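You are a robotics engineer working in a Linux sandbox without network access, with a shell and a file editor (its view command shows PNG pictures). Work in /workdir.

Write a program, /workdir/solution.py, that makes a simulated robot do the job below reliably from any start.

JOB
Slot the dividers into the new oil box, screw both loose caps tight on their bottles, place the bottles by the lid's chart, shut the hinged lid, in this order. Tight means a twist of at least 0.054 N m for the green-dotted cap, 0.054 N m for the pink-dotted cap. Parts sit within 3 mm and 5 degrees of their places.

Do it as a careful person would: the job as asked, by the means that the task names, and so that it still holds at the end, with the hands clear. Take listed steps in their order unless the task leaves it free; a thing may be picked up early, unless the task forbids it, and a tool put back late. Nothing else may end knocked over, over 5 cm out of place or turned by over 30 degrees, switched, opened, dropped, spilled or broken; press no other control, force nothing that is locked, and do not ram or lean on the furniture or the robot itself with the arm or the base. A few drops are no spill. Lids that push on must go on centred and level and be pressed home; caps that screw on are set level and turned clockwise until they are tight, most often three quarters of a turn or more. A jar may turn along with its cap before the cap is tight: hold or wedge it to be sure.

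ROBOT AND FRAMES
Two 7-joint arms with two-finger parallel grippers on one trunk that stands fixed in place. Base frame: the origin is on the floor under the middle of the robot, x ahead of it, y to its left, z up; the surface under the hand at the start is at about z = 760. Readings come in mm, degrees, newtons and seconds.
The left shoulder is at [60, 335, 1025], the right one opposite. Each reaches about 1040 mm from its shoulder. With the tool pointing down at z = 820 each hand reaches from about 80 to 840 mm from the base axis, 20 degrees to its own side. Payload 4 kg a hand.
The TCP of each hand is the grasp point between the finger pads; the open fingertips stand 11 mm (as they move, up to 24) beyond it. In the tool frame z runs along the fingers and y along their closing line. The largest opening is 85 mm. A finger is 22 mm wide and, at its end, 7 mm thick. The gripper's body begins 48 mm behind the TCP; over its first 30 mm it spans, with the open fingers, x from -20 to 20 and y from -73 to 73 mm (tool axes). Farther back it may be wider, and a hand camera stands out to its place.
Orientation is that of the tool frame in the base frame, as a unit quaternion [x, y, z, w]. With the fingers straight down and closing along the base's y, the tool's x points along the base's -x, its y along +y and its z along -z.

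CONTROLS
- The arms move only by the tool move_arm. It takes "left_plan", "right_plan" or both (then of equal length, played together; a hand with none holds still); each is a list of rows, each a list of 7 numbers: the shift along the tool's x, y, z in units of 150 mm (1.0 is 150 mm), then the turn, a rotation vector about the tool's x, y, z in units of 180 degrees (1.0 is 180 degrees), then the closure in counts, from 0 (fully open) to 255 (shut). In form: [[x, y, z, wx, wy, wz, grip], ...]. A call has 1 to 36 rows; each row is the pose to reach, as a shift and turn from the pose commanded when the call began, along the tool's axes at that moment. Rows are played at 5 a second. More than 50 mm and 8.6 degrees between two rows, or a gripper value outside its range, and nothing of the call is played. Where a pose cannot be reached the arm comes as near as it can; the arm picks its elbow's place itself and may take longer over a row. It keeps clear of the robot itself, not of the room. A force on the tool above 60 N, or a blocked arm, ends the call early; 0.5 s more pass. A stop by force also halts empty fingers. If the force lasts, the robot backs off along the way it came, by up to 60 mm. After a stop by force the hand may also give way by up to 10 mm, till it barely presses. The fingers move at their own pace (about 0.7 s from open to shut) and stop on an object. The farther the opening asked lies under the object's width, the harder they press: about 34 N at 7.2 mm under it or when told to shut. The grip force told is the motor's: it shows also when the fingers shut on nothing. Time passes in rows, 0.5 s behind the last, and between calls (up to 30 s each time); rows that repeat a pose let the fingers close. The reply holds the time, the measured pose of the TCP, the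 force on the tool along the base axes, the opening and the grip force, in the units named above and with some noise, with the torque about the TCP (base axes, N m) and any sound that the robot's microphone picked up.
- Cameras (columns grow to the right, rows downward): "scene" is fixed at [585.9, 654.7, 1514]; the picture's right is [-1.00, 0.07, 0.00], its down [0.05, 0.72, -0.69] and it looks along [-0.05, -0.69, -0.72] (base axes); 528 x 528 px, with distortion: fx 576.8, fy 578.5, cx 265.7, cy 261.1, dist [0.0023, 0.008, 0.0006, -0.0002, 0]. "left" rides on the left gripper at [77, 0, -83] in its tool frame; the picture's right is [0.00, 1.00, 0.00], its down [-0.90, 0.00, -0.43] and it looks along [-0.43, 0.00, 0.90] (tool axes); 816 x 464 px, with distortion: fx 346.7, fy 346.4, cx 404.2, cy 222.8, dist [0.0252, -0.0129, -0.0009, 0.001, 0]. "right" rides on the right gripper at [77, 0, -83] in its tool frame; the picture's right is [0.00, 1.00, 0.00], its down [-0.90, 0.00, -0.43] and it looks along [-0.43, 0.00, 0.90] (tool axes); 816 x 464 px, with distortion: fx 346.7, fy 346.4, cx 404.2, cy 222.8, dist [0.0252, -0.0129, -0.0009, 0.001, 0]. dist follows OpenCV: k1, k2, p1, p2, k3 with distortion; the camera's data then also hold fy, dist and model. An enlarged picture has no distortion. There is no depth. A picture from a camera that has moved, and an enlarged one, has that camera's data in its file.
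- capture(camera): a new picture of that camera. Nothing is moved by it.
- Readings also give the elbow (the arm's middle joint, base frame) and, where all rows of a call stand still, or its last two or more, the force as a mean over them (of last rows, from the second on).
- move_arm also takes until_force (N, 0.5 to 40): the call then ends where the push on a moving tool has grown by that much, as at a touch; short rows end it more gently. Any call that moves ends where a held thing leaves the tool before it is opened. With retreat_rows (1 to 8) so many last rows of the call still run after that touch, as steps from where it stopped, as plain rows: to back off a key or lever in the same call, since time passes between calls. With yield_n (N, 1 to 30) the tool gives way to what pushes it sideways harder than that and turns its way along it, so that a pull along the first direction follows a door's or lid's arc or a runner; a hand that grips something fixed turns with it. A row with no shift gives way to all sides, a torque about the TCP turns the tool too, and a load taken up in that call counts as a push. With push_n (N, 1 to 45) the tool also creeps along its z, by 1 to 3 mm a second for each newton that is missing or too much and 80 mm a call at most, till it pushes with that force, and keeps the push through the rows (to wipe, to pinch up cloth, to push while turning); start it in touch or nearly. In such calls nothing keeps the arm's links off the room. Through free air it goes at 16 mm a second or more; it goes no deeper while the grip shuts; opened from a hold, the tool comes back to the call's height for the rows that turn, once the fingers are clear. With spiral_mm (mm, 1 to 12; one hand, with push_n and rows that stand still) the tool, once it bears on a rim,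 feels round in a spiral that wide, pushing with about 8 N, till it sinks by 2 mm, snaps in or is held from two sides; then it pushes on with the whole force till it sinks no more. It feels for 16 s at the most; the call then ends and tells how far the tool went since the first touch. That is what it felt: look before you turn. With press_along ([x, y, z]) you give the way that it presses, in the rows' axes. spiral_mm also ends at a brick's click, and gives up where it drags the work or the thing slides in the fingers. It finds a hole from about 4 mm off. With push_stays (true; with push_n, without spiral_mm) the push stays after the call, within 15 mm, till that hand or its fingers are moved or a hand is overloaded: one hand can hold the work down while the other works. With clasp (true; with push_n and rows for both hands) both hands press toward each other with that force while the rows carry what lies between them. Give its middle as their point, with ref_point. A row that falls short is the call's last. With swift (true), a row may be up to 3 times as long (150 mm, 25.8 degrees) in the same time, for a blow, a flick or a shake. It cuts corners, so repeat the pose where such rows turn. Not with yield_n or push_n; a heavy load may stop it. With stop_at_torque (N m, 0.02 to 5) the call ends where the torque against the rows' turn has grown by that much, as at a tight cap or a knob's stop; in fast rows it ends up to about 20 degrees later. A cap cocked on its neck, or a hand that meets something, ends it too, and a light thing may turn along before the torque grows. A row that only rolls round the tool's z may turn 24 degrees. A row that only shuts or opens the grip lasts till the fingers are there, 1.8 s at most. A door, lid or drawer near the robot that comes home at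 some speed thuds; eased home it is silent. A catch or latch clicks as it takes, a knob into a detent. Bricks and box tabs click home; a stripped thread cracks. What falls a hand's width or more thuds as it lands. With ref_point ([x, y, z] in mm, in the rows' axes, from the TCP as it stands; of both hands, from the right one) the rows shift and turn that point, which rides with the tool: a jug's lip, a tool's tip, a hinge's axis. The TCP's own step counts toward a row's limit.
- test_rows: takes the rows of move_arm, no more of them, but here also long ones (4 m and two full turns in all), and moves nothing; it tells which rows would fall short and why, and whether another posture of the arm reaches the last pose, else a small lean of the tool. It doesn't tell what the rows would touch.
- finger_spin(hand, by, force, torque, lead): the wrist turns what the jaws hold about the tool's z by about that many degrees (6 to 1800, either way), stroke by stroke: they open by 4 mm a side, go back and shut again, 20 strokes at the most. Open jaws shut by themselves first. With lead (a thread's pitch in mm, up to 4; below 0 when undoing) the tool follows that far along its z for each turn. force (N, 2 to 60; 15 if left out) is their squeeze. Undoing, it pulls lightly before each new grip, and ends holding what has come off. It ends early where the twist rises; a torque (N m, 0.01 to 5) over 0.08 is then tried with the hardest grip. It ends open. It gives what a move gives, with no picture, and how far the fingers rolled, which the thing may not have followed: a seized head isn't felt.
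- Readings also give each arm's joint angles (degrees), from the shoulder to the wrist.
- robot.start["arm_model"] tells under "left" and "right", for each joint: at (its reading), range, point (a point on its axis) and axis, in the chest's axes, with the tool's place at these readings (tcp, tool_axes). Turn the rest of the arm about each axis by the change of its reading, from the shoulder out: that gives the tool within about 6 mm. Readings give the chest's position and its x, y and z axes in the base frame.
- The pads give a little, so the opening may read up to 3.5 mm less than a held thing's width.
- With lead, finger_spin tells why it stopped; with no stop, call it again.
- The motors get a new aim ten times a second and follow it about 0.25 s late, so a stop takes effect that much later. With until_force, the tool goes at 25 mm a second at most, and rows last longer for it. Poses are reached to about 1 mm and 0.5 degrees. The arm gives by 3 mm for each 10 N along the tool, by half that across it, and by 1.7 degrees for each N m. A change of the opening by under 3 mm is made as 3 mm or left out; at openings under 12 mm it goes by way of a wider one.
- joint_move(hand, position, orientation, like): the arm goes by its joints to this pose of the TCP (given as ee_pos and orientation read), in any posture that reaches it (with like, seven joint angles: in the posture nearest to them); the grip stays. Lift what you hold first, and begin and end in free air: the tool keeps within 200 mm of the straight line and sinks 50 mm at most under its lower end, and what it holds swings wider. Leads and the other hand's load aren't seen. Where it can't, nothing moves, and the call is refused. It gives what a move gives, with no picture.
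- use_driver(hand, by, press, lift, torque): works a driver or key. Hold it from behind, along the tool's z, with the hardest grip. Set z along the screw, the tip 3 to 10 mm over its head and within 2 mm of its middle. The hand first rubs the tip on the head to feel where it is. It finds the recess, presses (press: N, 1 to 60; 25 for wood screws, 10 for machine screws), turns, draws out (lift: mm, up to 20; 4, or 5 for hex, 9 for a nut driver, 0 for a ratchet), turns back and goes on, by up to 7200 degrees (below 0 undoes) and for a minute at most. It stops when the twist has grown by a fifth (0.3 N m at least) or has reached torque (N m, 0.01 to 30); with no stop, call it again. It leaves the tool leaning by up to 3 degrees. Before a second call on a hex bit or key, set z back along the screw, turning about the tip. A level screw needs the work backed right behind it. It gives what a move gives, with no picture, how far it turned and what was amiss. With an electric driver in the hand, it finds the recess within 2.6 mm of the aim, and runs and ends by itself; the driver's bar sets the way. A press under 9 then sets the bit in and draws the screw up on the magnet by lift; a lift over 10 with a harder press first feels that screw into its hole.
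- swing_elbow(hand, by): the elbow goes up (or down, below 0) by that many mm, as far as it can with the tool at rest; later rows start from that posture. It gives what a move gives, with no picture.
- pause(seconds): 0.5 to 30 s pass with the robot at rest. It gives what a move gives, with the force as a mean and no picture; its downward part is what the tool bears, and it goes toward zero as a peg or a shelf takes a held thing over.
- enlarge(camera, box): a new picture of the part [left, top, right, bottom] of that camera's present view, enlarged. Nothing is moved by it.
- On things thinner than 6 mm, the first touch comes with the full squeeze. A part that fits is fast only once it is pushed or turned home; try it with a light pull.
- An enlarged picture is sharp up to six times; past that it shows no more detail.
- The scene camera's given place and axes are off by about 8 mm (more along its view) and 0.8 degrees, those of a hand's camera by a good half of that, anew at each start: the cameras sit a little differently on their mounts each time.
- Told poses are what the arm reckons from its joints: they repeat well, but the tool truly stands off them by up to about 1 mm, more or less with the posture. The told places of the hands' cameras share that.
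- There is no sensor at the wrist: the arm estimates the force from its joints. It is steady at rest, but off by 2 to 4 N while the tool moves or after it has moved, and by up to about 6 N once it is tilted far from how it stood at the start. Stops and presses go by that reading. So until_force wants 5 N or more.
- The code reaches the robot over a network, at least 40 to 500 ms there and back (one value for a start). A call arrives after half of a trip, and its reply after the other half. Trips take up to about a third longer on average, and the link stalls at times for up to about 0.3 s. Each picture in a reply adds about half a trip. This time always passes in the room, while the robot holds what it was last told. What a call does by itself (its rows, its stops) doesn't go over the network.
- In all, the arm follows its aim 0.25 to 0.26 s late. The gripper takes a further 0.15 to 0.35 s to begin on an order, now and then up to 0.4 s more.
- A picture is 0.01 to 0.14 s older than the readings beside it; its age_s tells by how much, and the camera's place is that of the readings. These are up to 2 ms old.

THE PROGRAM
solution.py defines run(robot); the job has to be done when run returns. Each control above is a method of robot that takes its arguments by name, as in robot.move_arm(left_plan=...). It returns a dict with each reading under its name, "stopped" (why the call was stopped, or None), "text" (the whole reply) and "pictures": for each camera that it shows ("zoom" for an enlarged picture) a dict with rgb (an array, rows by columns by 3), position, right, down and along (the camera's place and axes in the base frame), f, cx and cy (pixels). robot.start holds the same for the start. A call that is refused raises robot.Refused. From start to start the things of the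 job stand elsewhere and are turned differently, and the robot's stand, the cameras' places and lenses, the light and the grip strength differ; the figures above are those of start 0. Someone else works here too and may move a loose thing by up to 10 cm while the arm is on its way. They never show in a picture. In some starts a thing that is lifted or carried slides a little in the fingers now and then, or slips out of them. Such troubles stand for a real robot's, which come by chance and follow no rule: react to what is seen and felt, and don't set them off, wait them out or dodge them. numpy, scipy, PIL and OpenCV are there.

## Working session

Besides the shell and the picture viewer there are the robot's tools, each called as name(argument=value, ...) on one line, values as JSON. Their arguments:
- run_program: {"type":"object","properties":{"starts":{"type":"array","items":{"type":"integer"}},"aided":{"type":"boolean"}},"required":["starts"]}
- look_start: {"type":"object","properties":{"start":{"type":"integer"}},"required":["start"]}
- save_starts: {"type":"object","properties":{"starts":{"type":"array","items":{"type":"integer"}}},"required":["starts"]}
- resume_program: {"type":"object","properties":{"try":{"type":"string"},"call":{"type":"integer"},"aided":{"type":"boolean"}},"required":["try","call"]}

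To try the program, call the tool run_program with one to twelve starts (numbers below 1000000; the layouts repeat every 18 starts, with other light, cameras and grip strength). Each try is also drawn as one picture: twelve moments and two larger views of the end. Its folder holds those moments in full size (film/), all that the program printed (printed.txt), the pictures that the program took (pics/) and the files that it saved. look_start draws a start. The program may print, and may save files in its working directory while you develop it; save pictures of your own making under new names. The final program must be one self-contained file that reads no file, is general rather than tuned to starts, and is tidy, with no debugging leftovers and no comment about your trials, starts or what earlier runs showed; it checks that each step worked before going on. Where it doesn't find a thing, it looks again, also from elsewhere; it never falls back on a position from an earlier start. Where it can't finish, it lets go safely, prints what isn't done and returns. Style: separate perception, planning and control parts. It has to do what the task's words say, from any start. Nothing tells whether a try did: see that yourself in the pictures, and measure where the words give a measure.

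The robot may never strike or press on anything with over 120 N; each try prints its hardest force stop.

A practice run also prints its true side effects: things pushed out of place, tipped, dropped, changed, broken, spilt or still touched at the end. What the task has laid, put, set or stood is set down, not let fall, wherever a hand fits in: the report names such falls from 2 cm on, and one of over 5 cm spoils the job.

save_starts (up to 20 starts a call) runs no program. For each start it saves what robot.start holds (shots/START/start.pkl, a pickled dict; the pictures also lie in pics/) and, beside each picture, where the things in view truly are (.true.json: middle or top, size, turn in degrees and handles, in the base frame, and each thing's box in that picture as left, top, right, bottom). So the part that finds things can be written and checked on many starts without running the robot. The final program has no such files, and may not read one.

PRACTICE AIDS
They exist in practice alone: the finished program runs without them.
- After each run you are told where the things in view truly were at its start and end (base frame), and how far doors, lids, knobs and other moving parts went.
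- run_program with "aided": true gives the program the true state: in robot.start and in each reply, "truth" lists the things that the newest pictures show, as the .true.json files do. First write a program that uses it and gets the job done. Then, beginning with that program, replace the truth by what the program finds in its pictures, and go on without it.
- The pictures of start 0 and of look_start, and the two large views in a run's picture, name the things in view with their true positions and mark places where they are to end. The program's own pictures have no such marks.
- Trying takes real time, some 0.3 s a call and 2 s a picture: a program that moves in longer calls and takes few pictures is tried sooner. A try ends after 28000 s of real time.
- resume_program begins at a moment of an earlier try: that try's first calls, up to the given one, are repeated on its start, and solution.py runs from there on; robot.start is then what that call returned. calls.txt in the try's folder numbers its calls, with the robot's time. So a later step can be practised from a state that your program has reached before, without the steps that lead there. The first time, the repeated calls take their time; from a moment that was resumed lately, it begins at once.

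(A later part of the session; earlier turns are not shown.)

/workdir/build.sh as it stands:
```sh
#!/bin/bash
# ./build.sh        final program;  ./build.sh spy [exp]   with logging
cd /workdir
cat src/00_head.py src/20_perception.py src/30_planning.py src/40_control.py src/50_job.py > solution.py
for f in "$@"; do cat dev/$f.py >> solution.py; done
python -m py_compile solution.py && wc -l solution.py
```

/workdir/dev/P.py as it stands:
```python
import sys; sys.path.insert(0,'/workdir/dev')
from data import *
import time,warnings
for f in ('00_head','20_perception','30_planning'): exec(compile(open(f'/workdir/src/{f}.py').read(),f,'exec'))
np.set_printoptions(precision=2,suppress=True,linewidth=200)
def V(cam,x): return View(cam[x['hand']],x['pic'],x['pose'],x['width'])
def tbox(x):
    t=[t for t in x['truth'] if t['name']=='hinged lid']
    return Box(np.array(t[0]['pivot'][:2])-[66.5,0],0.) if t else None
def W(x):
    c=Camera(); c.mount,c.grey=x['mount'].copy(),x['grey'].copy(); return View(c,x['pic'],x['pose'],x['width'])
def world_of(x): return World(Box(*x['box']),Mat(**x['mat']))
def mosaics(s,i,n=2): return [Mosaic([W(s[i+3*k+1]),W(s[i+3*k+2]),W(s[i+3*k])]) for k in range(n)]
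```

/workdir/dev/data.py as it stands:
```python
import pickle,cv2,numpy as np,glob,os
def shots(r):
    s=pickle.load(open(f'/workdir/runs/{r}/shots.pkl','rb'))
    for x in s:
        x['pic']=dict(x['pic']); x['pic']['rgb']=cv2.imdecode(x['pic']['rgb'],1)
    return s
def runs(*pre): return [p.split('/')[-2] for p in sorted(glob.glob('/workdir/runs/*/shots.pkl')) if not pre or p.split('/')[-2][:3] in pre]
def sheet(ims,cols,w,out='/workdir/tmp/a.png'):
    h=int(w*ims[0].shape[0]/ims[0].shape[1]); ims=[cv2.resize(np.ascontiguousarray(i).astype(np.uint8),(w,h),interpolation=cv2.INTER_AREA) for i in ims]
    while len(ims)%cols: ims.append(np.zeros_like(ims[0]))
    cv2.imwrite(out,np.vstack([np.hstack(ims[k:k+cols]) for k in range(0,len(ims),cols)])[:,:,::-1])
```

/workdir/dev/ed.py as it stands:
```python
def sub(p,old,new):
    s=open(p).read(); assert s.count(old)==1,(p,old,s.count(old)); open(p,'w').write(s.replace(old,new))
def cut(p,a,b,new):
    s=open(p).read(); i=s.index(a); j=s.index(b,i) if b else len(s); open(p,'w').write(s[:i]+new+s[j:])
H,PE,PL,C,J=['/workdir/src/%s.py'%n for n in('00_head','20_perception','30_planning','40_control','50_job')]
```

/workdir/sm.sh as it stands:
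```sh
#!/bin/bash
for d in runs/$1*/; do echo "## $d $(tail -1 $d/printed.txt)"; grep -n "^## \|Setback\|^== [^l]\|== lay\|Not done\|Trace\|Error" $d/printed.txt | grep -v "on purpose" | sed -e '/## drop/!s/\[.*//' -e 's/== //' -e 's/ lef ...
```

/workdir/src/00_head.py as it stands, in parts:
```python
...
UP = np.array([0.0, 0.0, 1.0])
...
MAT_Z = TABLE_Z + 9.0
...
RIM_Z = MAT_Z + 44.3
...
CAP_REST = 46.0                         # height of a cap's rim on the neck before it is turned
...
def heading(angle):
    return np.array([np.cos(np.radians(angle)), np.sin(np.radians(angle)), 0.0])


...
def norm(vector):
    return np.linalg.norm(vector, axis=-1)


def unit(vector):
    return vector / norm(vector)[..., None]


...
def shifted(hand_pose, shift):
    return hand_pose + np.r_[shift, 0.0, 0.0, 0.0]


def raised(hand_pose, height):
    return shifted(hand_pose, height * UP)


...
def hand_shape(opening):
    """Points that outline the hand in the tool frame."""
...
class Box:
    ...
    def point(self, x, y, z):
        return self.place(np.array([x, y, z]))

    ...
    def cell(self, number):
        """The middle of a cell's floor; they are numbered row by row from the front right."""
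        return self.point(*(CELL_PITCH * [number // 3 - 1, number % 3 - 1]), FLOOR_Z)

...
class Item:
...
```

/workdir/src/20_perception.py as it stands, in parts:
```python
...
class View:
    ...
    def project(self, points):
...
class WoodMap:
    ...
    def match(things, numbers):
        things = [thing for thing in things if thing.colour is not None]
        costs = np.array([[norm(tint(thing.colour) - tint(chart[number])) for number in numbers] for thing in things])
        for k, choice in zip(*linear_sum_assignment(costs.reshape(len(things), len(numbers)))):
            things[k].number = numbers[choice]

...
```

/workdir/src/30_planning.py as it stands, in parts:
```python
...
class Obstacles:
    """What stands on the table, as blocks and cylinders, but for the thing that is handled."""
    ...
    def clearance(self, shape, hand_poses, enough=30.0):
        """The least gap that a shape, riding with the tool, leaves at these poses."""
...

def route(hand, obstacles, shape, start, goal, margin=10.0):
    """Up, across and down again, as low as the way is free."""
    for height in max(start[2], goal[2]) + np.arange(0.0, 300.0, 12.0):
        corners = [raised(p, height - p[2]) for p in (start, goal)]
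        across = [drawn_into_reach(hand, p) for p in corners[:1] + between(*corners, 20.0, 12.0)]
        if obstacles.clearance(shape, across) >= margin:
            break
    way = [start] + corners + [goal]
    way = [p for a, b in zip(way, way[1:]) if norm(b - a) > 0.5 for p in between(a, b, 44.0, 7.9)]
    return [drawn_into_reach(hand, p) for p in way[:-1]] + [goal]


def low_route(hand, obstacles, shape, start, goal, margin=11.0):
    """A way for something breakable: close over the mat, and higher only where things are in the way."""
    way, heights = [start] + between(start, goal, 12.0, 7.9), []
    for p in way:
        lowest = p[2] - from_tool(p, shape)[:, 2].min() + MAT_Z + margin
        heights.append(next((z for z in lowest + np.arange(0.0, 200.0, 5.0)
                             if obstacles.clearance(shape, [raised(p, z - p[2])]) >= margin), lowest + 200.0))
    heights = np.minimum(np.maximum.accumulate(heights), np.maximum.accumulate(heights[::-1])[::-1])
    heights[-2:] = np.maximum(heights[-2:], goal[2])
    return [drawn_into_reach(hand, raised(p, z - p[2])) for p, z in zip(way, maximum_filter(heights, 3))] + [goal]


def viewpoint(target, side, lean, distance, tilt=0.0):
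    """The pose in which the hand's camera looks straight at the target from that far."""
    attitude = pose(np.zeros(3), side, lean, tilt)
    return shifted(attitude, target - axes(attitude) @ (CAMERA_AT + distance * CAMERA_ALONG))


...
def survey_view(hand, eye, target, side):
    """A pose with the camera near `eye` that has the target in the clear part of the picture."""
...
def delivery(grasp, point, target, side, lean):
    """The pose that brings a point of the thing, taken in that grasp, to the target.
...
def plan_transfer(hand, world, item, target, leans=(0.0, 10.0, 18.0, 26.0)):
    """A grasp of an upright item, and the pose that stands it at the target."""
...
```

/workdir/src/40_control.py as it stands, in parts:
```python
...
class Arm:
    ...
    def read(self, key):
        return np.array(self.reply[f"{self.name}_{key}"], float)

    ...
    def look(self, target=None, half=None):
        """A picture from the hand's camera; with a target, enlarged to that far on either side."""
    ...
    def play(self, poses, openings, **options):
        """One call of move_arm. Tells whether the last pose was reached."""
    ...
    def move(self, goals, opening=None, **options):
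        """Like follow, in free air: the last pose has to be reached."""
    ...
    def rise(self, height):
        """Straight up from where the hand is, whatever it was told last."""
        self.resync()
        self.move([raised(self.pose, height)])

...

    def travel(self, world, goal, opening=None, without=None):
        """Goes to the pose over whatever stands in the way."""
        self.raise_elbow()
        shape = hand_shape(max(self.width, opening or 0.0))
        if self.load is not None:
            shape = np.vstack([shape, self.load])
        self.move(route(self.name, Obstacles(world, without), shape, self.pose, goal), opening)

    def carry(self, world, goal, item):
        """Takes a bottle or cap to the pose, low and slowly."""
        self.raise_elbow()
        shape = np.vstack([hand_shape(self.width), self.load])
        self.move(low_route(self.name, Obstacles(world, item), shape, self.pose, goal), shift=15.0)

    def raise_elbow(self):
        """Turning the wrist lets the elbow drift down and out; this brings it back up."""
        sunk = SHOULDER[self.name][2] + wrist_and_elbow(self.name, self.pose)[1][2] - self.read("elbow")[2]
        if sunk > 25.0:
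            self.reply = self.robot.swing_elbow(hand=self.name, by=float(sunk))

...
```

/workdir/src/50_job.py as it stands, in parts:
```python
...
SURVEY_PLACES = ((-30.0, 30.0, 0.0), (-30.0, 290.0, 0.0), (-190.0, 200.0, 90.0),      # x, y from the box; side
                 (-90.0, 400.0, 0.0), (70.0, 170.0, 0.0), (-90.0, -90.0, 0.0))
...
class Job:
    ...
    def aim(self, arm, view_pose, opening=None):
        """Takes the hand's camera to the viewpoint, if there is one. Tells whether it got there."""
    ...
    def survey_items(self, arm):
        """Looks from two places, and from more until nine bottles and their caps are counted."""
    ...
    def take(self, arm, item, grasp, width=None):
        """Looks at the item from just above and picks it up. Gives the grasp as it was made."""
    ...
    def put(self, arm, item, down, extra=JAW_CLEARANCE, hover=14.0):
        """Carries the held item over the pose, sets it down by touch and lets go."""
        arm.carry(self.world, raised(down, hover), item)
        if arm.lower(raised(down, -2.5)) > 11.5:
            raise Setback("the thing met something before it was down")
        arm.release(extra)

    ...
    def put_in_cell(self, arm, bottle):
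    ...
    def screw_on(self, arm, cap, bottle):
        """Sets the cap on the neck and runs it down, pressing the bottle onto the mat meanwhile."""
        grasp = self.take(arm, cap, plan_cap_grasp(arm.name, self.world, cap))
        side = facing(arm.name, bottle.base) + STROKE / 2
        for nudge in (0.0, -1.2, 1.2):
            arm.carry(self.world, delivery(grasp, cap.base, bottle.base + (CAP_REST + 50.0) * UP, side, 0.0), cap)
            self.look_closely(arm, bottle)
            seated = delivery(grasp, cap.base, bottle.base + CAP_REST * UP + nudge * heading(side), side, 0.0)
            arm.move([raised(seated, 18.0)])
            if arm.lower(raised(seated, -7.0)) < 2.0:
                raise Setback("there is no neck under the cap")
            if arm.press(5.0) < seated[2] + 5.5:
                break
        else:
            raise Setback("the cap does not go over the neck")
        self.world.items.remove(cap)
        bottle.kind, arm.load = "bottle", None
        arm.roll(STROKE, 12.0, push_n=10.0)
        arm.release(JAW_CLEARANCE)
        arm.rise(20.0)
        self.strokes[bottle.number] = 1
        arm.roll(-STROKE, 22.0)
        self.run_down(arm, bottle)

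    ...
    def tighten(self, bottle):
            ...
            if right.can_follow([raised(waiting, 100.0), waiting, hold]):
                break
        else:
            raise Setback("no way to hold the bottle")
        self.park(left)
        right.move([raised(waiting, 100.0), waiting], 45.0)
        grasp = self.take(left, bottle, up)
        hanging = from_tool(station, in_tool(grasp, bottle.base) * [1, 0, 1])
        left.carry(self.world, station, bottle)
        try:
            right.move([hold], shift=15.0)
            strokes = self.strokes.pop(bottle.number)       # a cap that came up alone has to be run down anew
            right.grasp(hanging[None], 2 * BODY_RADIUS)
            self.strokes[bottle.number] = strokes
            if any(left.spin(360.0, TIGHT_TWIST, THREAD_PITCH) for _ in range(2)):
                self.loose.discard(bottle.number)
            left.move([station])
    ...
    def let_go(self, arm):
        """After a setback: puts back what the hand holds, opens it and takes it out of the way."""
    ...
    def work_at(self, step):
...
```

View /workdir/tmp/a.png

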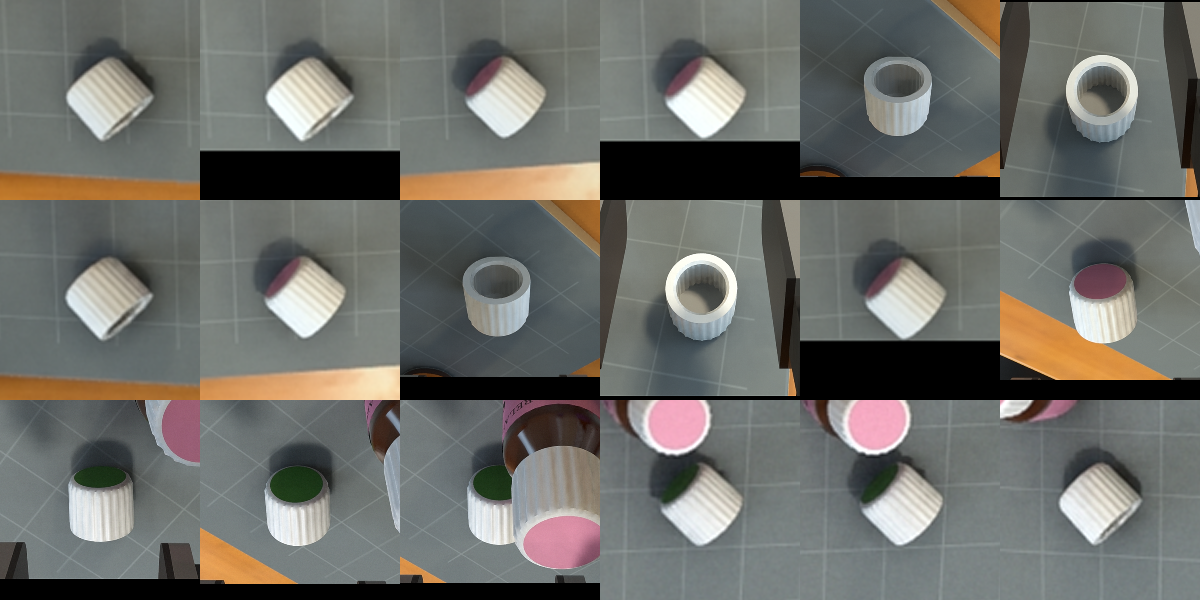

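```bash
cd /workdir && cat > dev/slips.py <<'E'
import glob,re,numpy as np
tot=0;sl=set()
for p in sorted(glob.glob('/workdir/runs/*/printed.txt')):
    L=open(p).read().split('\n'); r=p.split('/')[-2]
    for i,l in enumerate(L):
        if 'left the tool' in l or ('slipped out' in l and 'left the tool' not in ''.join(L[i-5:i])):
            m=[(j,re.match(r'\s+([lr]) (\d+) move (\d+).*?\[([-\d., ]+)\] .*? w ([\d.]+) .* t ([\d.]+)',L[j])) for j in range(max(0,i-40),i+1)]
            m=[(j,x) for j,x in m if x]
            if not m: continue
            h=m[-1][1].group(1); m=[x for j,x in m if x.group(1)==h]
            k=len(m)-2
            while k>0 and abs(float(m[k-1].group(5))-float(m[-2].group(5)))<1.5: k-=1
            P=[np.array(eval('['+x.group(4)+']')) for x in m[k:]]
            row=re.search(r'row (\d+)',l)
            print(r,'w',m[-2].group(5),'legs',[(x.group(3),(b-a).round().astype(int).tolist()) for x,a,b in zip(m[k+1:],P,P[1:])],'row',row and row.group(1),'dt %.1f'%(float(m[-1].group(6))-float(m[k].group(6))))
E
python dev/slips.py | cut -c1-200; ls runs | wc -l
```

```text
018_start0 w 2.8 legs [('4', [0, 0, 51])] row 4 dt 1.6
020_start0 w 20.0 legs [('17', [39, 118, 12])] row 11 dt 5.5
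020_start0 w 20.5 legs [('4', [0, 0, 50])] row 4 dt 1.6
020_start0 w 20.0 legs [('4', [0, 0, 50]), ('9', [-4, -33, 110])] row 4 dt 3.2
022_start320 w 2.9 legs [('17', [0, -1, 48])] row 5 dt 1.7
022_start323 w 2.7 legs [('17', [0, 1, 45])] row 5 dt 1.3
027_start404 w 20.3 legs [('1', [0, 0, 10]), ('24', [-14, -61, 56])] row 10 dt 3.7
71
```

```bash
cd /workdir/dev && cat > v1.py <<'E'
from P import *
ims=[]
def crop(x,name,half=75):
    v=W(x); c=np.array([t['centre'] for t in x['truth'] if t['name'].startswith(name)][0]); p=v.project(c); r=half*x['pic']['f']/norm(c-v.position)
    M=np.array([[150/r,0,150-p[0]*150/r],[0,150/r,150-p[1]*150/r]])
    return cv2.warpAffine(x['pic']['rgb'],M,(300,300),flags=cv2.INTER_CUBIC)
s=shots('027_start406')
k=[k for k,x in enumerate(s) if x['tag']=='look_closely'][-1]
print([(j,s[j]['tag']) for j in range(k-14,k+1)])
for j in (k-9,k-8,k-6,k-5,k-3,k-2,k-1,k): ims.append(crop(s[j],'lime'))
sheet(ims,4,300)
E
python v1.py; grep -n "name_items" ../runs/027_start406/printed.txt | tail -1 | cut -c1-500; sed -n '/def fit_plate/,/^def /p;/class WoodMap/,/^def /p' ../src/20_perception.py
```

```text
[(257, 'look_closely'), (258, 'survey_items'), (259, 'survey_items'), (260, 'survey_items'), (261, 'survey_items'), (262, 'survey_items'), (263, 'survey_items'), (264, 'survey_items'), (265, 'survey_items'), (266, 'survey_items'), (267, 'survey_items'), (268, 'survey_items'), (269, 'survey_items'), (270, 'look_at_box'), (271, 'look_closely')]
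1210:=> name_items [bottle#0[610.7, 159.4, 769.0] bottle#1[511.8, 279.6, 760.0] bottle#2[550.8, 101.8, 769.0] bottle#3[488.7, 143.1, 769.0] bottle#4[586.8, 228.2, 769.0] bottle#5[582.8, 321.8, 760.0] bottle#6[610.5, 105.5, 769.0] bottle#7[544.9, 45.7, 769.0] bottle#8[550.8, 163.6, 769.0]] 0.0s
class WoodMap:
    """What one view shows on the mat's plane: 1 for wood not yet accounted for, -1 for no wood."""

    def __init__(self, view, world):
        self.eye, self.low = view.position, world.box.centre - 380.0
        points = Sheet(self.low, self.low + 760.0, 1.0).at(MAT_Z)
        wood = np.nan_to_num(2.0 * woodiness(view.colours(points)) - 1.0)
        self.weights = np.where(world.mat.margin(points) > 3.0, wood, np.minimum(wood, 0.0)).astype(np.float32)
        for block in world.box.blocks(world.lid) + world.holders:
            self.account_for(*block)

    def pixels(self, points):
        rays = points - self.eye
        return (self.eye[:2] + rays[..., :2] * (MAT_Z - self.eye[2]) / rays[..., 2:] - self.low)[..., ::-1].astype(np.float32)

    def account_for(self, middle, frame, half):
        corners = middle + lattice(-half - 1.5, half + 1.5, 200.0) @ frame.T
        cv2.fillConvexPoly(self.weights, cv2.convexHull(self.pixels(corners).round().astype(np.int32)), 0.0)

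    def at(self, points):
        return cv2.remap(self.weights, self.pixels(points), None, cv2.INTER_LINEAR)

    def cover(self, middles, frames, halves):
        """For each of many plates, the weights summed over its silhouette, in square mm."""
        face = lattice((-0.97, 0.0, -0.9), (0.97, 0.0, 0.9), 0.13)
        sight = np.einsum("ni,nij->nj", middles - self.eye, frames) / (middles - self.eye)[:, 2:]
        areas = 4.0 * halves.prod(axis=1) * np.abs(sight / halves).sum(axis=1)
        return areas * self.at(middles[:, None] + np.einsum("nij,nkj->nki", frames, face * halves[:, None])).mean(axis=1)


def fit_plate(maps, near):
def fit_plate(maps, near):
    """The divider, in whatever attitude, that best covers the wood left over near that point; or None."""
    def plates(numbers):
        x, y, z, yaw, length, roll, pitch = numbers
        return (np.c_[x, y, z], Rotation.from_euler("ZYX", np.c_[yaw, pitch, roll], degrees=True).as_matrix(),
                np.c_[length, np.full((len(x), 2), [DIVIDER_THICKNESS, DIVIDER_HEIGHT])] / 2)

    def cost(numbers):
        middles, frames, halves = plates(numbers)
        sunk = MAT_Z - middles[:, 2] + np.sum(np.abs(frames[:, 2]) * halves, axis=1)
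        return 200.0 * np.maximum(sunk, 0.0) - 20.0 * np.minimum(sunk, 0.0) - np.mean([m.cover(middles, frames, halves) for m in maps], axis=0)

    bounds = [*(near[:2, None] + [-50.0, 50.0]), (MAT_Z, MAT_Z + 30.0), (0.0, 180.0), (SHORT, LONG), (-100.0, 100.0), (-12.0, 12.0)]
    best = differential_evolution(cost, bounds, maxiter=120, polish=False, updating="deferred", vectorized=True, seed=0)
    return Divider(best.x[:3], *best.x[3:]) if best.fun < -300.0 else None


def refit(views, rough):
```

View /workdir/tmp/a.png

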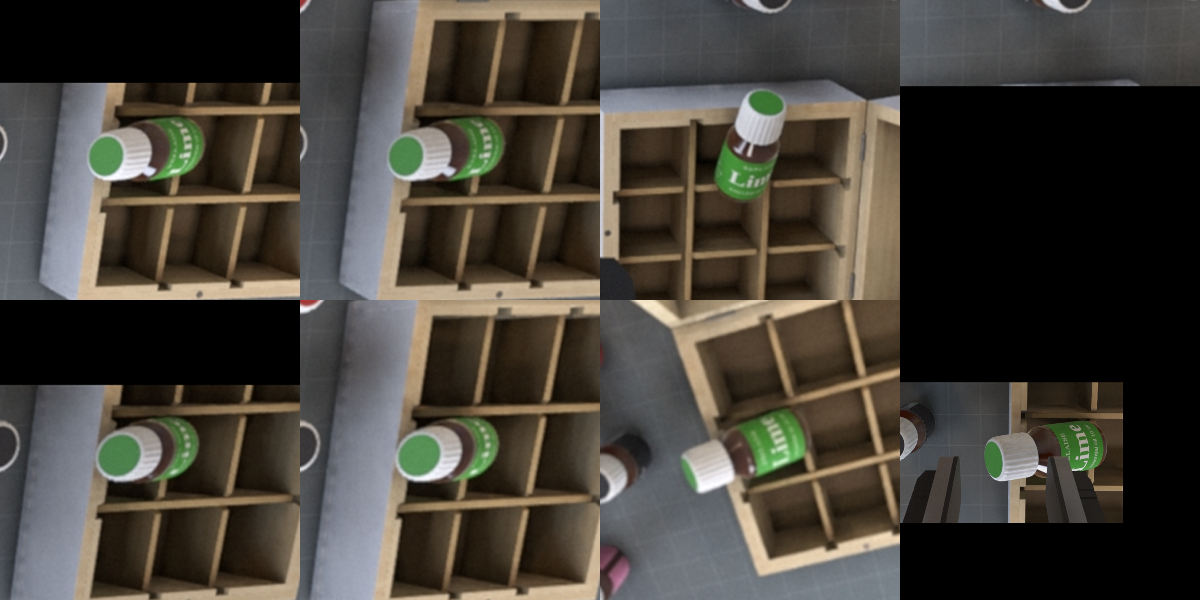

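```bash
cd /workdir/dev && cp exp.py exp_drop.py && cat > e1.py <<'E'
from ed import *
cut(PL,'def low_route','def viewpoint','')
sub(PL,'''def route(hand, obstacles, shape, start, goal, margin=10.0):
    """Up, across and down again, as low as the way is free."""
    for height in max(start[2], goal[2]) + np.arange(0.0, 300.0, 12.0):''','''def route(hand, obstacles, shape, start, goal, margin):
    """Up, across and down again, as low as the way is free."""
    for height in max(start[2], goal[2]) + np.r_[0.0:90.0:5.0, 90.0:300.0:15.0]:''')
cut(C,'    def travel(self','    def raise_elbow','''    def travel(self, world, goal, opening=None, without=None):
        """Goes to the pose over whatever stands in the way; with a load, closely and slowly."""
        self.raise_elbow()
        shape, margin, step = hand_shape(max(self.width, opening or 0.0)), 10.0, 45.0
        if self.load is not None:
            shape, margin, step = np.vstack([shape, self.load]), 8.0, 15.0
        self.move(route(self.name, Obstacles(world, without), shape, self.pose, goal, margin), opening, shift=step)

''')
sub(J,'arm.carry(self.world, raised(down, hover), item)','arm.travel(self.world, raised(down, hover), without=item)')
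sub(J,'left.carry(self.world, station, bottle)','left.travel(self.world, station, without=bottle)')
sub(J,'''            arm.carry(self.world, delivery(grasp, cap.base, bottle.base + (CAP_REST + 50.0) * UP, side, 0.0), cap)
''','''            beside = bottle.base + (CAP_REST + 18.0) * UP - 22.0 * heading(side)
            arm.travel(self.world, delivery(grasp, cap.base, beside, side, 0.0), without=cap)
''')
E
python e1.py; cat > exp.py <<'E'

def experiment(robot):
    job=Job(robot); job.work_at(job.get_ready); job.work_at(job.slot_dividers)
    arm,world=job.left,job.world; job.survey_items(arm)
    rng=np.random.default_rng(int(abs(robot.start['right_ee_pos'][0]*10))+1)
    bs=sorted([i for i in world.items if i.kind=='bottle'],key=lambda i:i.base[1])
    for k,b in enumerate(bs):
        try:
            if k in (1,3):
                job.put_in_cell(arm,b); b.base=world.box.cell(b.number); continue
            up,down=plan_transfer('left',world,b,world.box.point(-20,20,RIM_Z),leans=(0.,10.))
            grasp=job.take(arm,b,up)
            at=world.box.point(rng.uniform(-70,40),rng.uniform(-30,85),RIM_Z+10); start=b.base.copy()
            goal=delivery(grasp,b.base,at,*down[3:5]); way=unit((at-start)*[1,1,0])
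            arm.travel(world,shifted(goal,-30*way),without=b); z=max(goal[2],0)
            while Obstacles(world,b).clearance(arm.load,[shifted(goal,d*way) for d in (-30,-15,0,15,30)])<7: goal=raised(goal,5)
            arm.move([shifted(goal,-30*way)]); arm.load=None; wd=arm.width
            arm.play([shifted(goal,d*way) for d in (-15,0,15,30)],[wd+10]*4); arm.rise(40)
            world.items.remove(b); print('## drop',b.number)
            middle=world.box.point(-40.,160.,MAT_Z+30.)
            for x,y,side in SURVEY_PLACES[:3]+SURVEY_PLACES[5:]:
                if job.aim(arm,survey_view('left',world.box.point(x,y,MAT_Z+470.),middle,side),0.):
                    def sample():
                        arm.look(); [arm.look(middle+s*60.*heading(side),240.) for s in (-1.,1.)]
                    sample()
            world.items.append(Item('bottle',at-8*UP,UP))
        except Setback as e: print('Setback',e); job.let_go(arm)
E
cd ..; ./build.sh spy exp
```

```text
2262 solution.py
```

run_program(starts=[410,411,412,413,198,207], aided=true)

```text
start 410: the program ran to its end; ended at 443 s after 328 calls; force stops 0; side effects: none; picture: runs/028_start410/film.png
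truly, at the start (base frame, mm): long divider middle [710.0, -165.0, 785.0], turned -90.0 degrees; short divider middle [610.0, -165.0, 785.0], turned -90.0 degrees; long divider middle [660.0, -165.0, 785.0], turned -90.0 degrees; short divider middle [560.0, -165.0, 785.0], turned -90.0 degrees; patchouli oil bottle middle [650.0, 213.0, 799.0], turned -115.0 degrees; lime oil bottle middle [576.0, 131.0, 797.0], turned 20.0 degrees; clove oil bottle middle [710.0, 155.0, 799.0], turned -91.0 degrees; jasmine oil bottle middle [672.0, 347.0, 773.0], turned 0.0 degrees; chamomile oil bottle middle [650.0, 267.0, 799.0], turned -67.0 degrees; rose oil bottle middle [590.0, 209.0, 797.0], turned -80.0 degrees; pepper oil bottle middle [667.0, 141.0, 799.0], turned -120.0 degrees; mandarin oil bottle middle [590.0, 271.0, 799.0], turned -106.0 degrees; juniper oil bottle middle [710.0, 209.0, 799.0], turned -69.0 degrees; green-dotted cap middle [496.0, 99.0, 778.0], turned 149.0 degrees; pink-dotted cap middle [533.0, 209.0, 778.0], turned -90.0 degrees; hinged lid middle [753.0, 30.0, 868.0], turned to 108.0 degrees (shut 0.0, open 108.0)
truly, at the end (base frame, mm): long divider middle [639.0, 47.0, 790.0], turned -180.0 degrees; short divider middle [659.0, 29.0, 790.0], turned -90.0 degrees; long divider middle [639.0, 11.0, 790.0], turned 0.0 degrees; short divider middle [619.0, 29.0, 790.0], turned -90.0 degrees; patchouli oil bottle middle [679.0, 67.0, 804.0], turned -55.0 degrees; lime oil bottle middle [576.0, 131.0, 797.0], turned 20.0 degrees; clove oil bottle middle [680.0, -7.0, 804.0], turned -121.0 degrees; jasmine oil bottle middle [672.0, 347.0, 773.0], turned 0.0 degrees; chamomile oil bottle middle [603.0, 62.0, 804.0], turned -44.0 degrees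; rose oil bottle middle [590.0, 209.0, 797.0], turned -80.0 degrees; pepper oil bottle middle [597.0, 24.0, 804.0], turned -87.0 degrees; mandarin oil bottle middle [590.0, 271.0, 799.0], turned -106.0 degrees; juniper oil bottle middle [652.0, 3.0, 818.0], turned -154.0 degrees; green-dotted cap middle [496.0, 99.0, 778.0], turned 149.0 degrees; pink-dotted cap middle [533.0, 209.0, 778.0], turned -90.0 degrees; hinged lid middle [752.0, 29.0, 868.0], turned to 108.0 degrees (shut 0.0, open 108.0)
truly, parts that move: hinged lid turns from 0 (shut) to 108 (open) degrees: 108 at the start, 108 to 108 on the way, 108 at the end
                                                                                                                                                                                                                                                                                                                                                                                                                                                                                                                                                                                                                                                                                                                                                                                                                                                                                                                                                                                                                                                                                                                                                                                                                                                                                                                                                                                                                                                                                                                                                                                                                                                                                                                                                                                                                                 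                                                                                                                                                                                                                                                                                                                                                                                                                                                                                                                                                                                                                                                                                                                                               
END t 443.4 cpu 11

start 411: the program ran to its end; ended at 1292 s after 727 calls; force stops 1, the hardest at 66 N; side effects: none; picture: runs/028_start411/film.png
truly, at the start (base frame, mm): long divider middle [610.0, -215.0, 785.0], turned -90.0 degrees; short divider middle [510.0, -215.0, 785.0], turned -90.0 degrees; long divider middle [560.0, -215.0, 785.0], turned -90.0 degrees; short divider middle [460.0, -215.0, 785.0], turned -90.0 degrees; patchouli oil bottle middle [550.0, 163.0, 799.0], turned -115.0 degrees; lime oil bottle middle [490.0, 105.0, 797.0], turned -78.0 degrees; clove oil bottle middle [609.0, 85.0, 799.0], turned -1.0 degrees; jasmine oil bottle middle [607.0, 297.0, 790.0], turned -179.0 degrees; chamomile oil bottle middle [556.0, 304.0, 790.0], turned 178.0 degrees; rose oil bottle middle [490.0, 159.0, 797.0], turned -80.0 degrees; pepper oil bottle middle [550.0, 101.0, 799.0], turned -93.0 degrees; mandarin oil bottle middle [449.0, 227.0, 799.0], turned -150.0 degrees; juniper oil bottle middle [617.0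, 179.0, 799.0], turned 21.0 degrees; green-dotted cap middle [375.0, 88.0, 770.0], turned 80.0 degrees; pink-dotted cap middle [433.0, 159.0, 778.0], turned -90.0 degrees; hinged lid middle [653.0, -20.0, 868.0], turned to 108.0 degrees (shut 0.0, open 108.0)
truly, at the end (base frame, mm): long divider middle [537.0, -1.0, 790.0], turned -1.0 degrees; short divider middle [557.0, -20.0, 790.0], turned -91.0 degrees; long divider middle [537.0, -39.0, 790.0], turned -1.0 degrees; short divider middle [517.0, -20.0, 790.0], turned -91.0 degrees; patchouli oil bottle middle [496.0, -61.0, 804.0], turned 161.0 degrees; lime oil bottle middle [488.0, 105.0, 797.0], turned -79.0 degrees; clove oil bottle middle [552.0, -7.0, 836.0], turned 55.0 degrees; jasmine oil bottle middle [562.0, 94.0, 782.0], turned -157.0 degrees; chamomile oil bottle middle [492.0, -15.0, 804.0], turned 175.0 degrees; rose oil bottle middle [489.0, 159.0, 797.0], turned -81.0 degrees; pepper oil bottle middle [498.0, 18.0, 804.0], turned -125.0 degrees; mandarin oil bottle middle [445.0, 227.0, 799.0], turned -150.0 degrees; juniper oil bottle middle [629.0, 176.0, 799.0], turned 22.0 degrees; green-dotted cap middle [375.0, 88.0, 770.0], turned 80.0 degrees; pink-dotted cap middle [432.0, 160.0, 778.0], turned -91.0 degrees; hinged lid middle [649.0, -21.0, 868.0], turned to 108.0 degrees (shut 0.0, open 108.0)
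truly, parts that move: hinged lid turns from 0 (shut) to 108 (open) degrees: 108 at the start, 108 to 108 on the way, 108 at the end
                                                                                                                                                                                                                                                                                                                                                                                                                                                                                                                                                                                                                                                                                                                                                                                                                                                                                                                                                                                                                                                                                                                                                                                                                                                                                                                                                                                                                                                                                                                                                                                                                                                                                                                                                                                                                                                                                                                                                                                                                                                                                                                                                                                                                                                                                                                                                          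                                                                                                                                                                                                                     
END t 1291.4 cpu 66

start 412: the program ran to its end; ended at 588 s after 403 calls; force stops 0; side effects: none; picture: runs/028_start412/film.png
truly, at the start (base frame, mm): long divider middle [610.0, -215.0, 785.0], turned -90.0 degrees; short divider middle [510.0, -215.0, 785.0], turned -90.0 degrees; long divider middle [560.0, -215.0, 785.0], turned -90.0 degrees; short divider middle [460.0, -215.0, 785.0], turned -90.0 degrees; patchouli oil bottle middle [553.0, 145.0, 799.0], turned 27.0 degrees; lime oil bottle middle [454.0, 101.0, 797.0], turned -180.0 degrees; clove oil bottle middle [610.0, 105.0, 799.0], turned -91.0 degrees; jasmine oil bottle middle [637.0, 337.0, 790.0], turned -25.0 degrees; chamomile oil bottle middle [587.0, 303.0, 790.0], turned -52.0 degrees; rose oil bottle middle [490.0, 159.0, 797.0], turned -80.0 degrees; pepper oil bottle middle [550.0, 101.0, 799.0], turned -93.0 degrees; mandarin oil bottle middle [469.0, 216.0, 799.0], turned 93.0 degrees; juniper oil bottle middle [610.0, 159.0, 799.0], turned -69.0 degrees; green-dotted cap middle [415.0, 78.0, 778.0], turned -42.0 degrees; pink-dotted cap middle [424.0, 184.0, 778.0], turned 54.0 degrees; hinged lid middle [653.0, -20.0, 868.0], turned to 108.0 degrees (shut 0.0, open 108.0)
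truly, at the end (base frame, mm): long divider middle [539.0, -1.0, 790.0], turned 0.0 degrees; short divider middle [559.0, -20.0, 790.0], turned -90.0 degrees; long divider middle [539.0, -39.0, 790.0], turned 0.0 degrees; short divider middle [519.0, -20.0, 790.0], turned -90.0 degrees; patchouli oil bottle middle [560.0, 7.0, 836.0], turned -42.0 degrees; lime oil bottle middle [454.0, 101.0, 797.0], turned 180.0 degrees; clove oil bottle middle [579.0, -56.0, 804.0], turned -103.0 degrees; jasmine oil bottle middle [493.0, -32.0, 817.0], turned 172.0 degrees; chamomile oil bottle middle [579.0, 37.0, 843.0], turned -132.0 degrees; rose oil bottle middle [490.0, 159.0, 797.0], turned -80.0 degrees; pepper oil bottle middle [533.0, -16.0, 804.0], turned -79.0 degrees; mandarin oil bottle middle [448.0, 61.0, 782.0], turned -84.0 degrees; juniper oil bottle middle [501.0, -57.0, 804.0], turned 167.0 degrees; green-dotted cap middle [415.0, 78.0, 778.0], turned -42.0 degrees; pink-dotted cap middle [424.0, 184.0, 778.0], turned 54.0 degrees; hinged lid middle [652.0, -20.0, 868.0], turned to 108.0 degrees (shut 0.0, open 108.0)
truly, parts that move: hinged lid turns from 0 (shut) to 108 (open) degrees: 108 at the start, 108 to 108 on the way, 108 at the end
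                                                                                                                                                                                                                                                                                                                                                                                                                                                                                                                                                                                                                                                                                                                                                                                                                                                                                                                                                                                                                                                                                                                                                                                                                                                                                                                                                                                                                                                                                                                                                                                                                                                                                                                                                                                                                                                                                                                                                                                                                                                                                                                                                                                                                                                                                                                                                                                                                                                                                                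                                                                                
END t 587.6 cpu 13

start 413: the program ran to its end; ended at 641 s after 343 calls; force stops 0; side effects: none; picture: runs/028_start413/film.png
truly, at the start (base frame, mm): long divider middle [710.0, -215.0, 785.0], turned -90.0 degrees; short divider middle [610.0, -215.0, 785.0], turned -90.0 degrees; long divider middle [660.0, -215.0, 785.0], turned -90.0 degrees; short divider middle [560.0, -215.0, 785.0], turned -90.0 degrees; patchouli oil bottle middle [637.0, 145.0, 799.0], turned 110.0 degrees; lime oil bottle middle [590.0, 105.0, 797.0], turned -78.0 degrees; clove oil bottle middle [725.0, 107.0, 799.0], turned -100.0 degrees; jasmine oil bottle middle [735.0, 228.0, 799.0], turned 16.0 degrees; chamomile oil bottle middle [693.0, 225.0, 799.0], turned -84.0 degrees; rose oil bottle middle [590.0, 159.0, 797.0], turned -80.0 degrees; pepper oil bottle middle [650.0, 101.0, 799.0], turned -93.0 degrees; mandarin oil bottle middle [562.0, 298.0, 773.0], turned 2.0 degrees; juniper oil bottle middle [735.0, 156.0, 799.0], turned 83.0 degrees; green-dotted cap middle [477.0, 63.0, 770.0], turned -87.0 degrees; pink-dotted cap middle [544.0, 148.0, 778.0], turned -138.0 degrees; hinged lid middle [753.0, -20.0, 868.0], turned to 108.0 degrees (shut 0.0, open 108.0)
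truly, at the end (base frame, mm): long divider middle [639.0, -3.0, 790.0], turned 0.0 degrees; short divider middle [659.0, -21.0, 790.0], turned -90.0 degrees; long divider middle [639.0, -40.0, 790.0], turned 0.0 degrees; short divider middle [619.0, -21.0, 790.0], turned -90.0 degrees; patchouli oil bottle middle [564.0, 53.0, 782.0], turned -88.0 degrees; lime oil bottle middle [590.0, 105.0, 797.0], turned -78.0 degrees; clove oil bottle middle [679.0, -58.0, 804.0], turned -70.0 degrees; jasmine oil bottle middle [675.0, -7.0, 820.0], turned -104.0 degrees; chamomile oil bottle middle [694.0, 224.0, 799.0], turned -88.0 degrees; rose oil bottle middle [590.0, 159.0, 797.0], turned -80.0 degrees; pepper oil bottle middle [633.0, 12.0, 805.0], turned -108.0 degrees; mandarin oil bottle middle [562.0, 298.0, 773.0], turned 2.0 degrees; juniper oil bottle middle [599.0, -58.0, 804.0], turned -33.0 degrees; green-dotted cap middle [477.0, 63.0, 770.0], turned -87.0 degrees; pink-dotted cap middle [544.0, 148.0, 778.0], turned -138.0 degrees; hinged lid middle [752.0, -20.0, 868.0], turned to 108.0 degrees (shut 0.0, open 108.0)
truly, parts that move: hinged lid turns from 0 (shut) to 108 (open) degrees: 108 at the start, 108 to 108 on the way, 108 at the end
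                                                                                                                                                                                                                                                                                                                                                                                                                                                                                                                                                                                                                                                                                                                                                                                                                                                                                                                                                                                                                                                                                                                                                                                                                                                                                                                                                                                                                                                                                                                                                                                                                                                                                                                                                                                                                                                                                                                                                                                                                                                                                                                                                                                                                                                                                                                                                                                                                                                                                                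                                                                                
END t 641.0 cpu 12

start 198: the program ran to its end; ended at 545 s after 300 calls; force stops 0; side effects: none; picture: runs/028_start198/film.png
truly, at the start (base frame, mm): long divider middle [660.0, -215.0, 785.0], turned -90.0 degrees; short divider middle [560.0, -215.0, 785.0], turned -90.0 degrees; long divider middle [610.0, -215.0, 785.0], turned -90.0 degrees; short divider middle [510.0, -215.0, 785.0], turned -90.0 degrees; patchouli oil bottle middle [600.0, 163.0, 799.0], turned -115.0 degrees; lime oil bottle middle [540.0, 105.0, 797.0], turned -78.0 degrees; clove oil bottle middle [660.0, 105.0, 799.0], turned -91.0 degrees; jasmine oil bottle middle [660.0, 221.0, 799.0], turned -104.0 degrees; chamomile oil bottle middle [608.0, 297.0, 773.0], turned -6.0 degrees; rose oil bottle middle [540.0, 159.0, 797.0], turned -80.0 degrees; pepper oil bottle middle [600.0, 101.0, 799.0], turned -93.0 degrees; mandarin oil bottle middle [544.0, 299.0, 772.0], turned 173.0 degrees; juniper oil bottle middle [660.0, 159.0, 799.0], turned -69.0 degrees; green-dotted cap middle [432.0, 130.0, 770.0], turned -97.0 degrees; pink-dotted cap middle [495.0, 183.0, 778.0], turned -113.0 degrees; hinged lid middle [703.0, -20.0, 868.0], turned to 108.0 degrees (shut 0.0, open 108.0)
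truly, at the end (base frame, mm): long divider middle [590.0, -2.0, 790.0], turned 0.0 degrees; short divider middle [610.0, -21.0, 790.0], turned -90.0 degrees; long divider middle [590.0, -39.0, 790.0], turned 0.0 degrees; short divider middle [571.0, -21.0, 790.0], turned -90.0 degrees; patchouli oil bottle middle [600.0, 163.0, 799.0], turned -115.0 degrees; lime oil bottle middle [540.0, 105.0, 797.0], turned -78.0 degrees; clove oil bottle middle [631.0, -58.0, 804.0], turned -106.0 degrees; jasmine oil bottle middle [657.0, 219.0, 799.0], turned -104.0 degrees; chamomile oil bottle middle [608.0, 297.0, 773.0], turned -6.0 degrees; rose oil bottle middle [540.0, 159.0, 797.0], turned -80.0 degrees; pepper oil bottle middle [548.0, 25.0, 822.0], turned -154.0 degrees; mandarin oil bottle middle [544.0, 299.0, 772.0], turned 173.0 degrees; juniper oil bottle middle [629.0, 16.0, 804.0], turned -34.0 degrees; green-dotted cap middle [432.0, 130.0, 770.0], turned -97.0 degrees; pink-dotted cap middle [495.0, 183.0, 778.0], turned -113.0 degrees; hinged lid middle [703.0, -20.0, 868.0], turned to 108.0 degrees (shut 0.0, open 108.0)
truly, parts that move: hinged lid turns from 0 (shut) to 108 (open) degrees: 108 at the start, 108 to 108 on the way, 108 at the end
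                                                                                                                                                                                                                                                                                                                                                                                                                                                                                                                                                                                                                                                                                                                                                                                                                                                                                                                                                                                                                                                                                                                                                                                                                                                                                                                                                                                                                                                                                                                                                                                                                                                                                                                                                                                                                                                                                                                                                                                                                                                                                                                                                                                                                                                                                                                                                                                                                                                                                                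                                                                                
END t 544.3 cpu 11

start 207: the program ran to its end; ended at 478 s after 316 calls; force stops 0; side effects: none; picture: runs/028_start207/film.png
truly, at the start (base frame, mm): long divider middle [560.0, -65.0, 785.0], turned -90.0 degrees; short divider middle [460.0, -65.0, 785.0], turned -90.0 degrees; long divider middle [510.0, -65.0, 785.0], turned -90.0 degrees; short divider middle [410.0, -65.0, 785.0], turned -90.0 degrees; patchouli oil bottle middle [500.0, 313.0, 799.0], turned -115.0 degrees; lime oil bottle middle [427.0, 243.0, 797.0], turned 29.0 degrees; clove oil bottle middle [560.0, 255.0, 799.0], turned -91.0 degrees; jasmine oil bottle middle [554.0, 440.0, 772.0], turned 179.0 degrees; chamomile oil bottle middle [531.0, 359.0, 799.0], turned -168.0 degrees; rose oil bottle middle [440.0, 309.0, 797.0], turned -80.0 degrees; pepper oil bottle middle [494.0, 221.0, 799.0], turned -82.0 degrees; mandarin oil bottle middle [442.0, 440.0, 772.0], turned -180.0 degrees; juniper oil bottle middle [571.0, 306.0, 799.0], turned 45.0 degrees; green-dotted cap middle [326.0, 264.0, 770.0], turned -80.0 degrees; pink-dotted cap middle [383.0, 309.0, 778.0], turned -90.0 degrees; hinged lid middle [603.0, 130.0, 868.0], turned to 108.0 degrees (shut 0.0, open 108.0)
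truly, at the end (base frame, mm): long divider middle [490.0, 147.0, 790.0], turned 1.0 degrees; short divider middle [510.0, 129.0, 790.0], turned -89.0 degrees; long divider middle [490.0, 110.0, 790.0], turned 1.0 degrees; short divider middle [471.0, 128.0, 790.0], turned -89.0 degrees; patchouli oil bottle middle [530.0, 164.0, 804.0], turned -145.0 degrees; lime oil bottle middle [427.0, 243.0, 797.0], turned 29.0 degrees; clove oil bottle middle [530.0, 92.0, 804.0], turned -76.0 degrees; jasmine oil bottle middle [554.0, 440.0, 772.0], turned 179.0 degrees; chamomile oil bottle middle [491.0, 174.0, 822.0], turned 158.0 degrees; rose oil bottle middle [440.0, 309.0, 797.0], turned -80.0 degrees; pepper oil bottle middle [522.0, 252.0, 782.0], turned -43.0 degrees; mandarin oil bottle middle [442.0, 440.0, 772.0], turned -180.0 degrees; juniper oil bottle middle [487.0, 131.0, 804.0], turned 11.0 degrees; green-dotted cap middle [326.0, 264.0, 770.0], turned -80.0 degrees; pink-dotted cap middle [383.0, 309.0, 778.0], turned -90.0 degrees; hinged lid middle [603.0, 130.0, 868.0], turned to 108.0 degrees (shut 0.0, open 108.0)
truly, parts that move: hinged lid turns from 0 (shut) to 108 (open) degrees: 108 at the start, 108 to 108 on the way, 108 at the end
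                                                                                                                                                                                                                                                                                                                                                                                                                                                                                                                                                                                                                                                                                                                                                                                                                                                                                                                                                                                                                                                                                                                                                                                                                                                                                                                                                                                                                                                                                                                                                                                                                                                                                                                                                                                                                                                                                                                                                                                                                                                                                                                                                                                                                                                                                                                                                                                                                                                                                                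                                                                                
END t 477.5 cpu 12
```

```bash
cd /workdir && ./sm.sh 028 22 | cut -c1-170; grep -n "60 N\|force on the tool rose\|above 60\|blocked" runs/028_start411/printed.txt | head -3 | cut -c1-250
```

```text
## runs/028_start198/ END t 544.3 cpu 11
 D122 D122 D113 D113
   !254 ## drop 2 -> P#6
   !312 ## drop 0 -> P#8
   !330 Setback no free grasp ->
   !352 Setback a pose is out of reach ->
   !377 Setback the jaws closed to 0 mm on a thing 21 mm wide ->
   !388 Setback the jaws closed to 0 mm on a thing 21 mm wide ->
## runs/028_start207/ END t 477.5 cpu 12
 D122 D122 D113 D113
   !250 ## drop 2 -> P#6
   !310 ## drop 0 -> P#8
   !370 ## drop 4 ->
   !387 Setback no free grasp ->
   !390 Setback no free grasp ->
## runs/028_start410/ END t 443.4 cpu 11
 D122 D122 D113 D113
   !276 ## drop 2 -> P#6
   !335 ## drop 0 -> P#8
   !394 ## drop 4 ->
   !411 Setback no free grasp ->
   !414 Setback no free grasp ->
## runs/028_start411/ END t 1291.4 cpu 66
 D122 D122
   !149 Setback  the thing slipped out of the fingers -> D113
   !214 Setback  the divider did not go in -> lay_flat div113
   !265 Setback  the fingers came down on something -> lay_flat div113
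   !304 Setback  the fingers came down on something -> lay_flat div113
   !342 Setback  the fingers came down on something -> lay_flat div113
   !381 Setback  the fingers came down on something -> lay_flat div113
   !419 Setback  the fingers came down on something -> lay_flat div113
   !458 Setback  the fingers came down on something -> lay_flat div113
   !496 Setback  the fingers came down on something -> lay_flat div113 turn_on_edge div113
   !594 Setback  the thing slipped out of the fingers -> turn_on_edge div113 D113 D113
   !757 ## drop 6 -> P#2
   !830 ## drop 8 -> P#0
   !874 Setback the thing met something before it was down ->
   !909 Setback stopped in row 2 (left hand)  the force on the tool passed its limit at 66 N (the readings are from after the stop) ->
   !945 ## drop 5 ->
   !985 ## drop 4 ->
## runs/028_start412/ END t 587.6 cpu 13
 D122 D122 D113 D113
   !273 ## drop 2 -> P#6
   !331 ## drop 8 -> P#0
   !390 ## drop 1 ->
   !426 ## drop 4 ->
   !464 ## drop 5 ->
## runs/028_start413/ END t 641.0 cpu 12
 D122 D122 D113 D113
   !252 ## drop 2 -> P#6
   !311 ## drop 8 -> P#0
   !375 Setback a pose is out of reach ->
   !415 ## drop 5 ->
   !438 Setback the jaws closed to 0 mm on a thing 21 mm wide ->
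```

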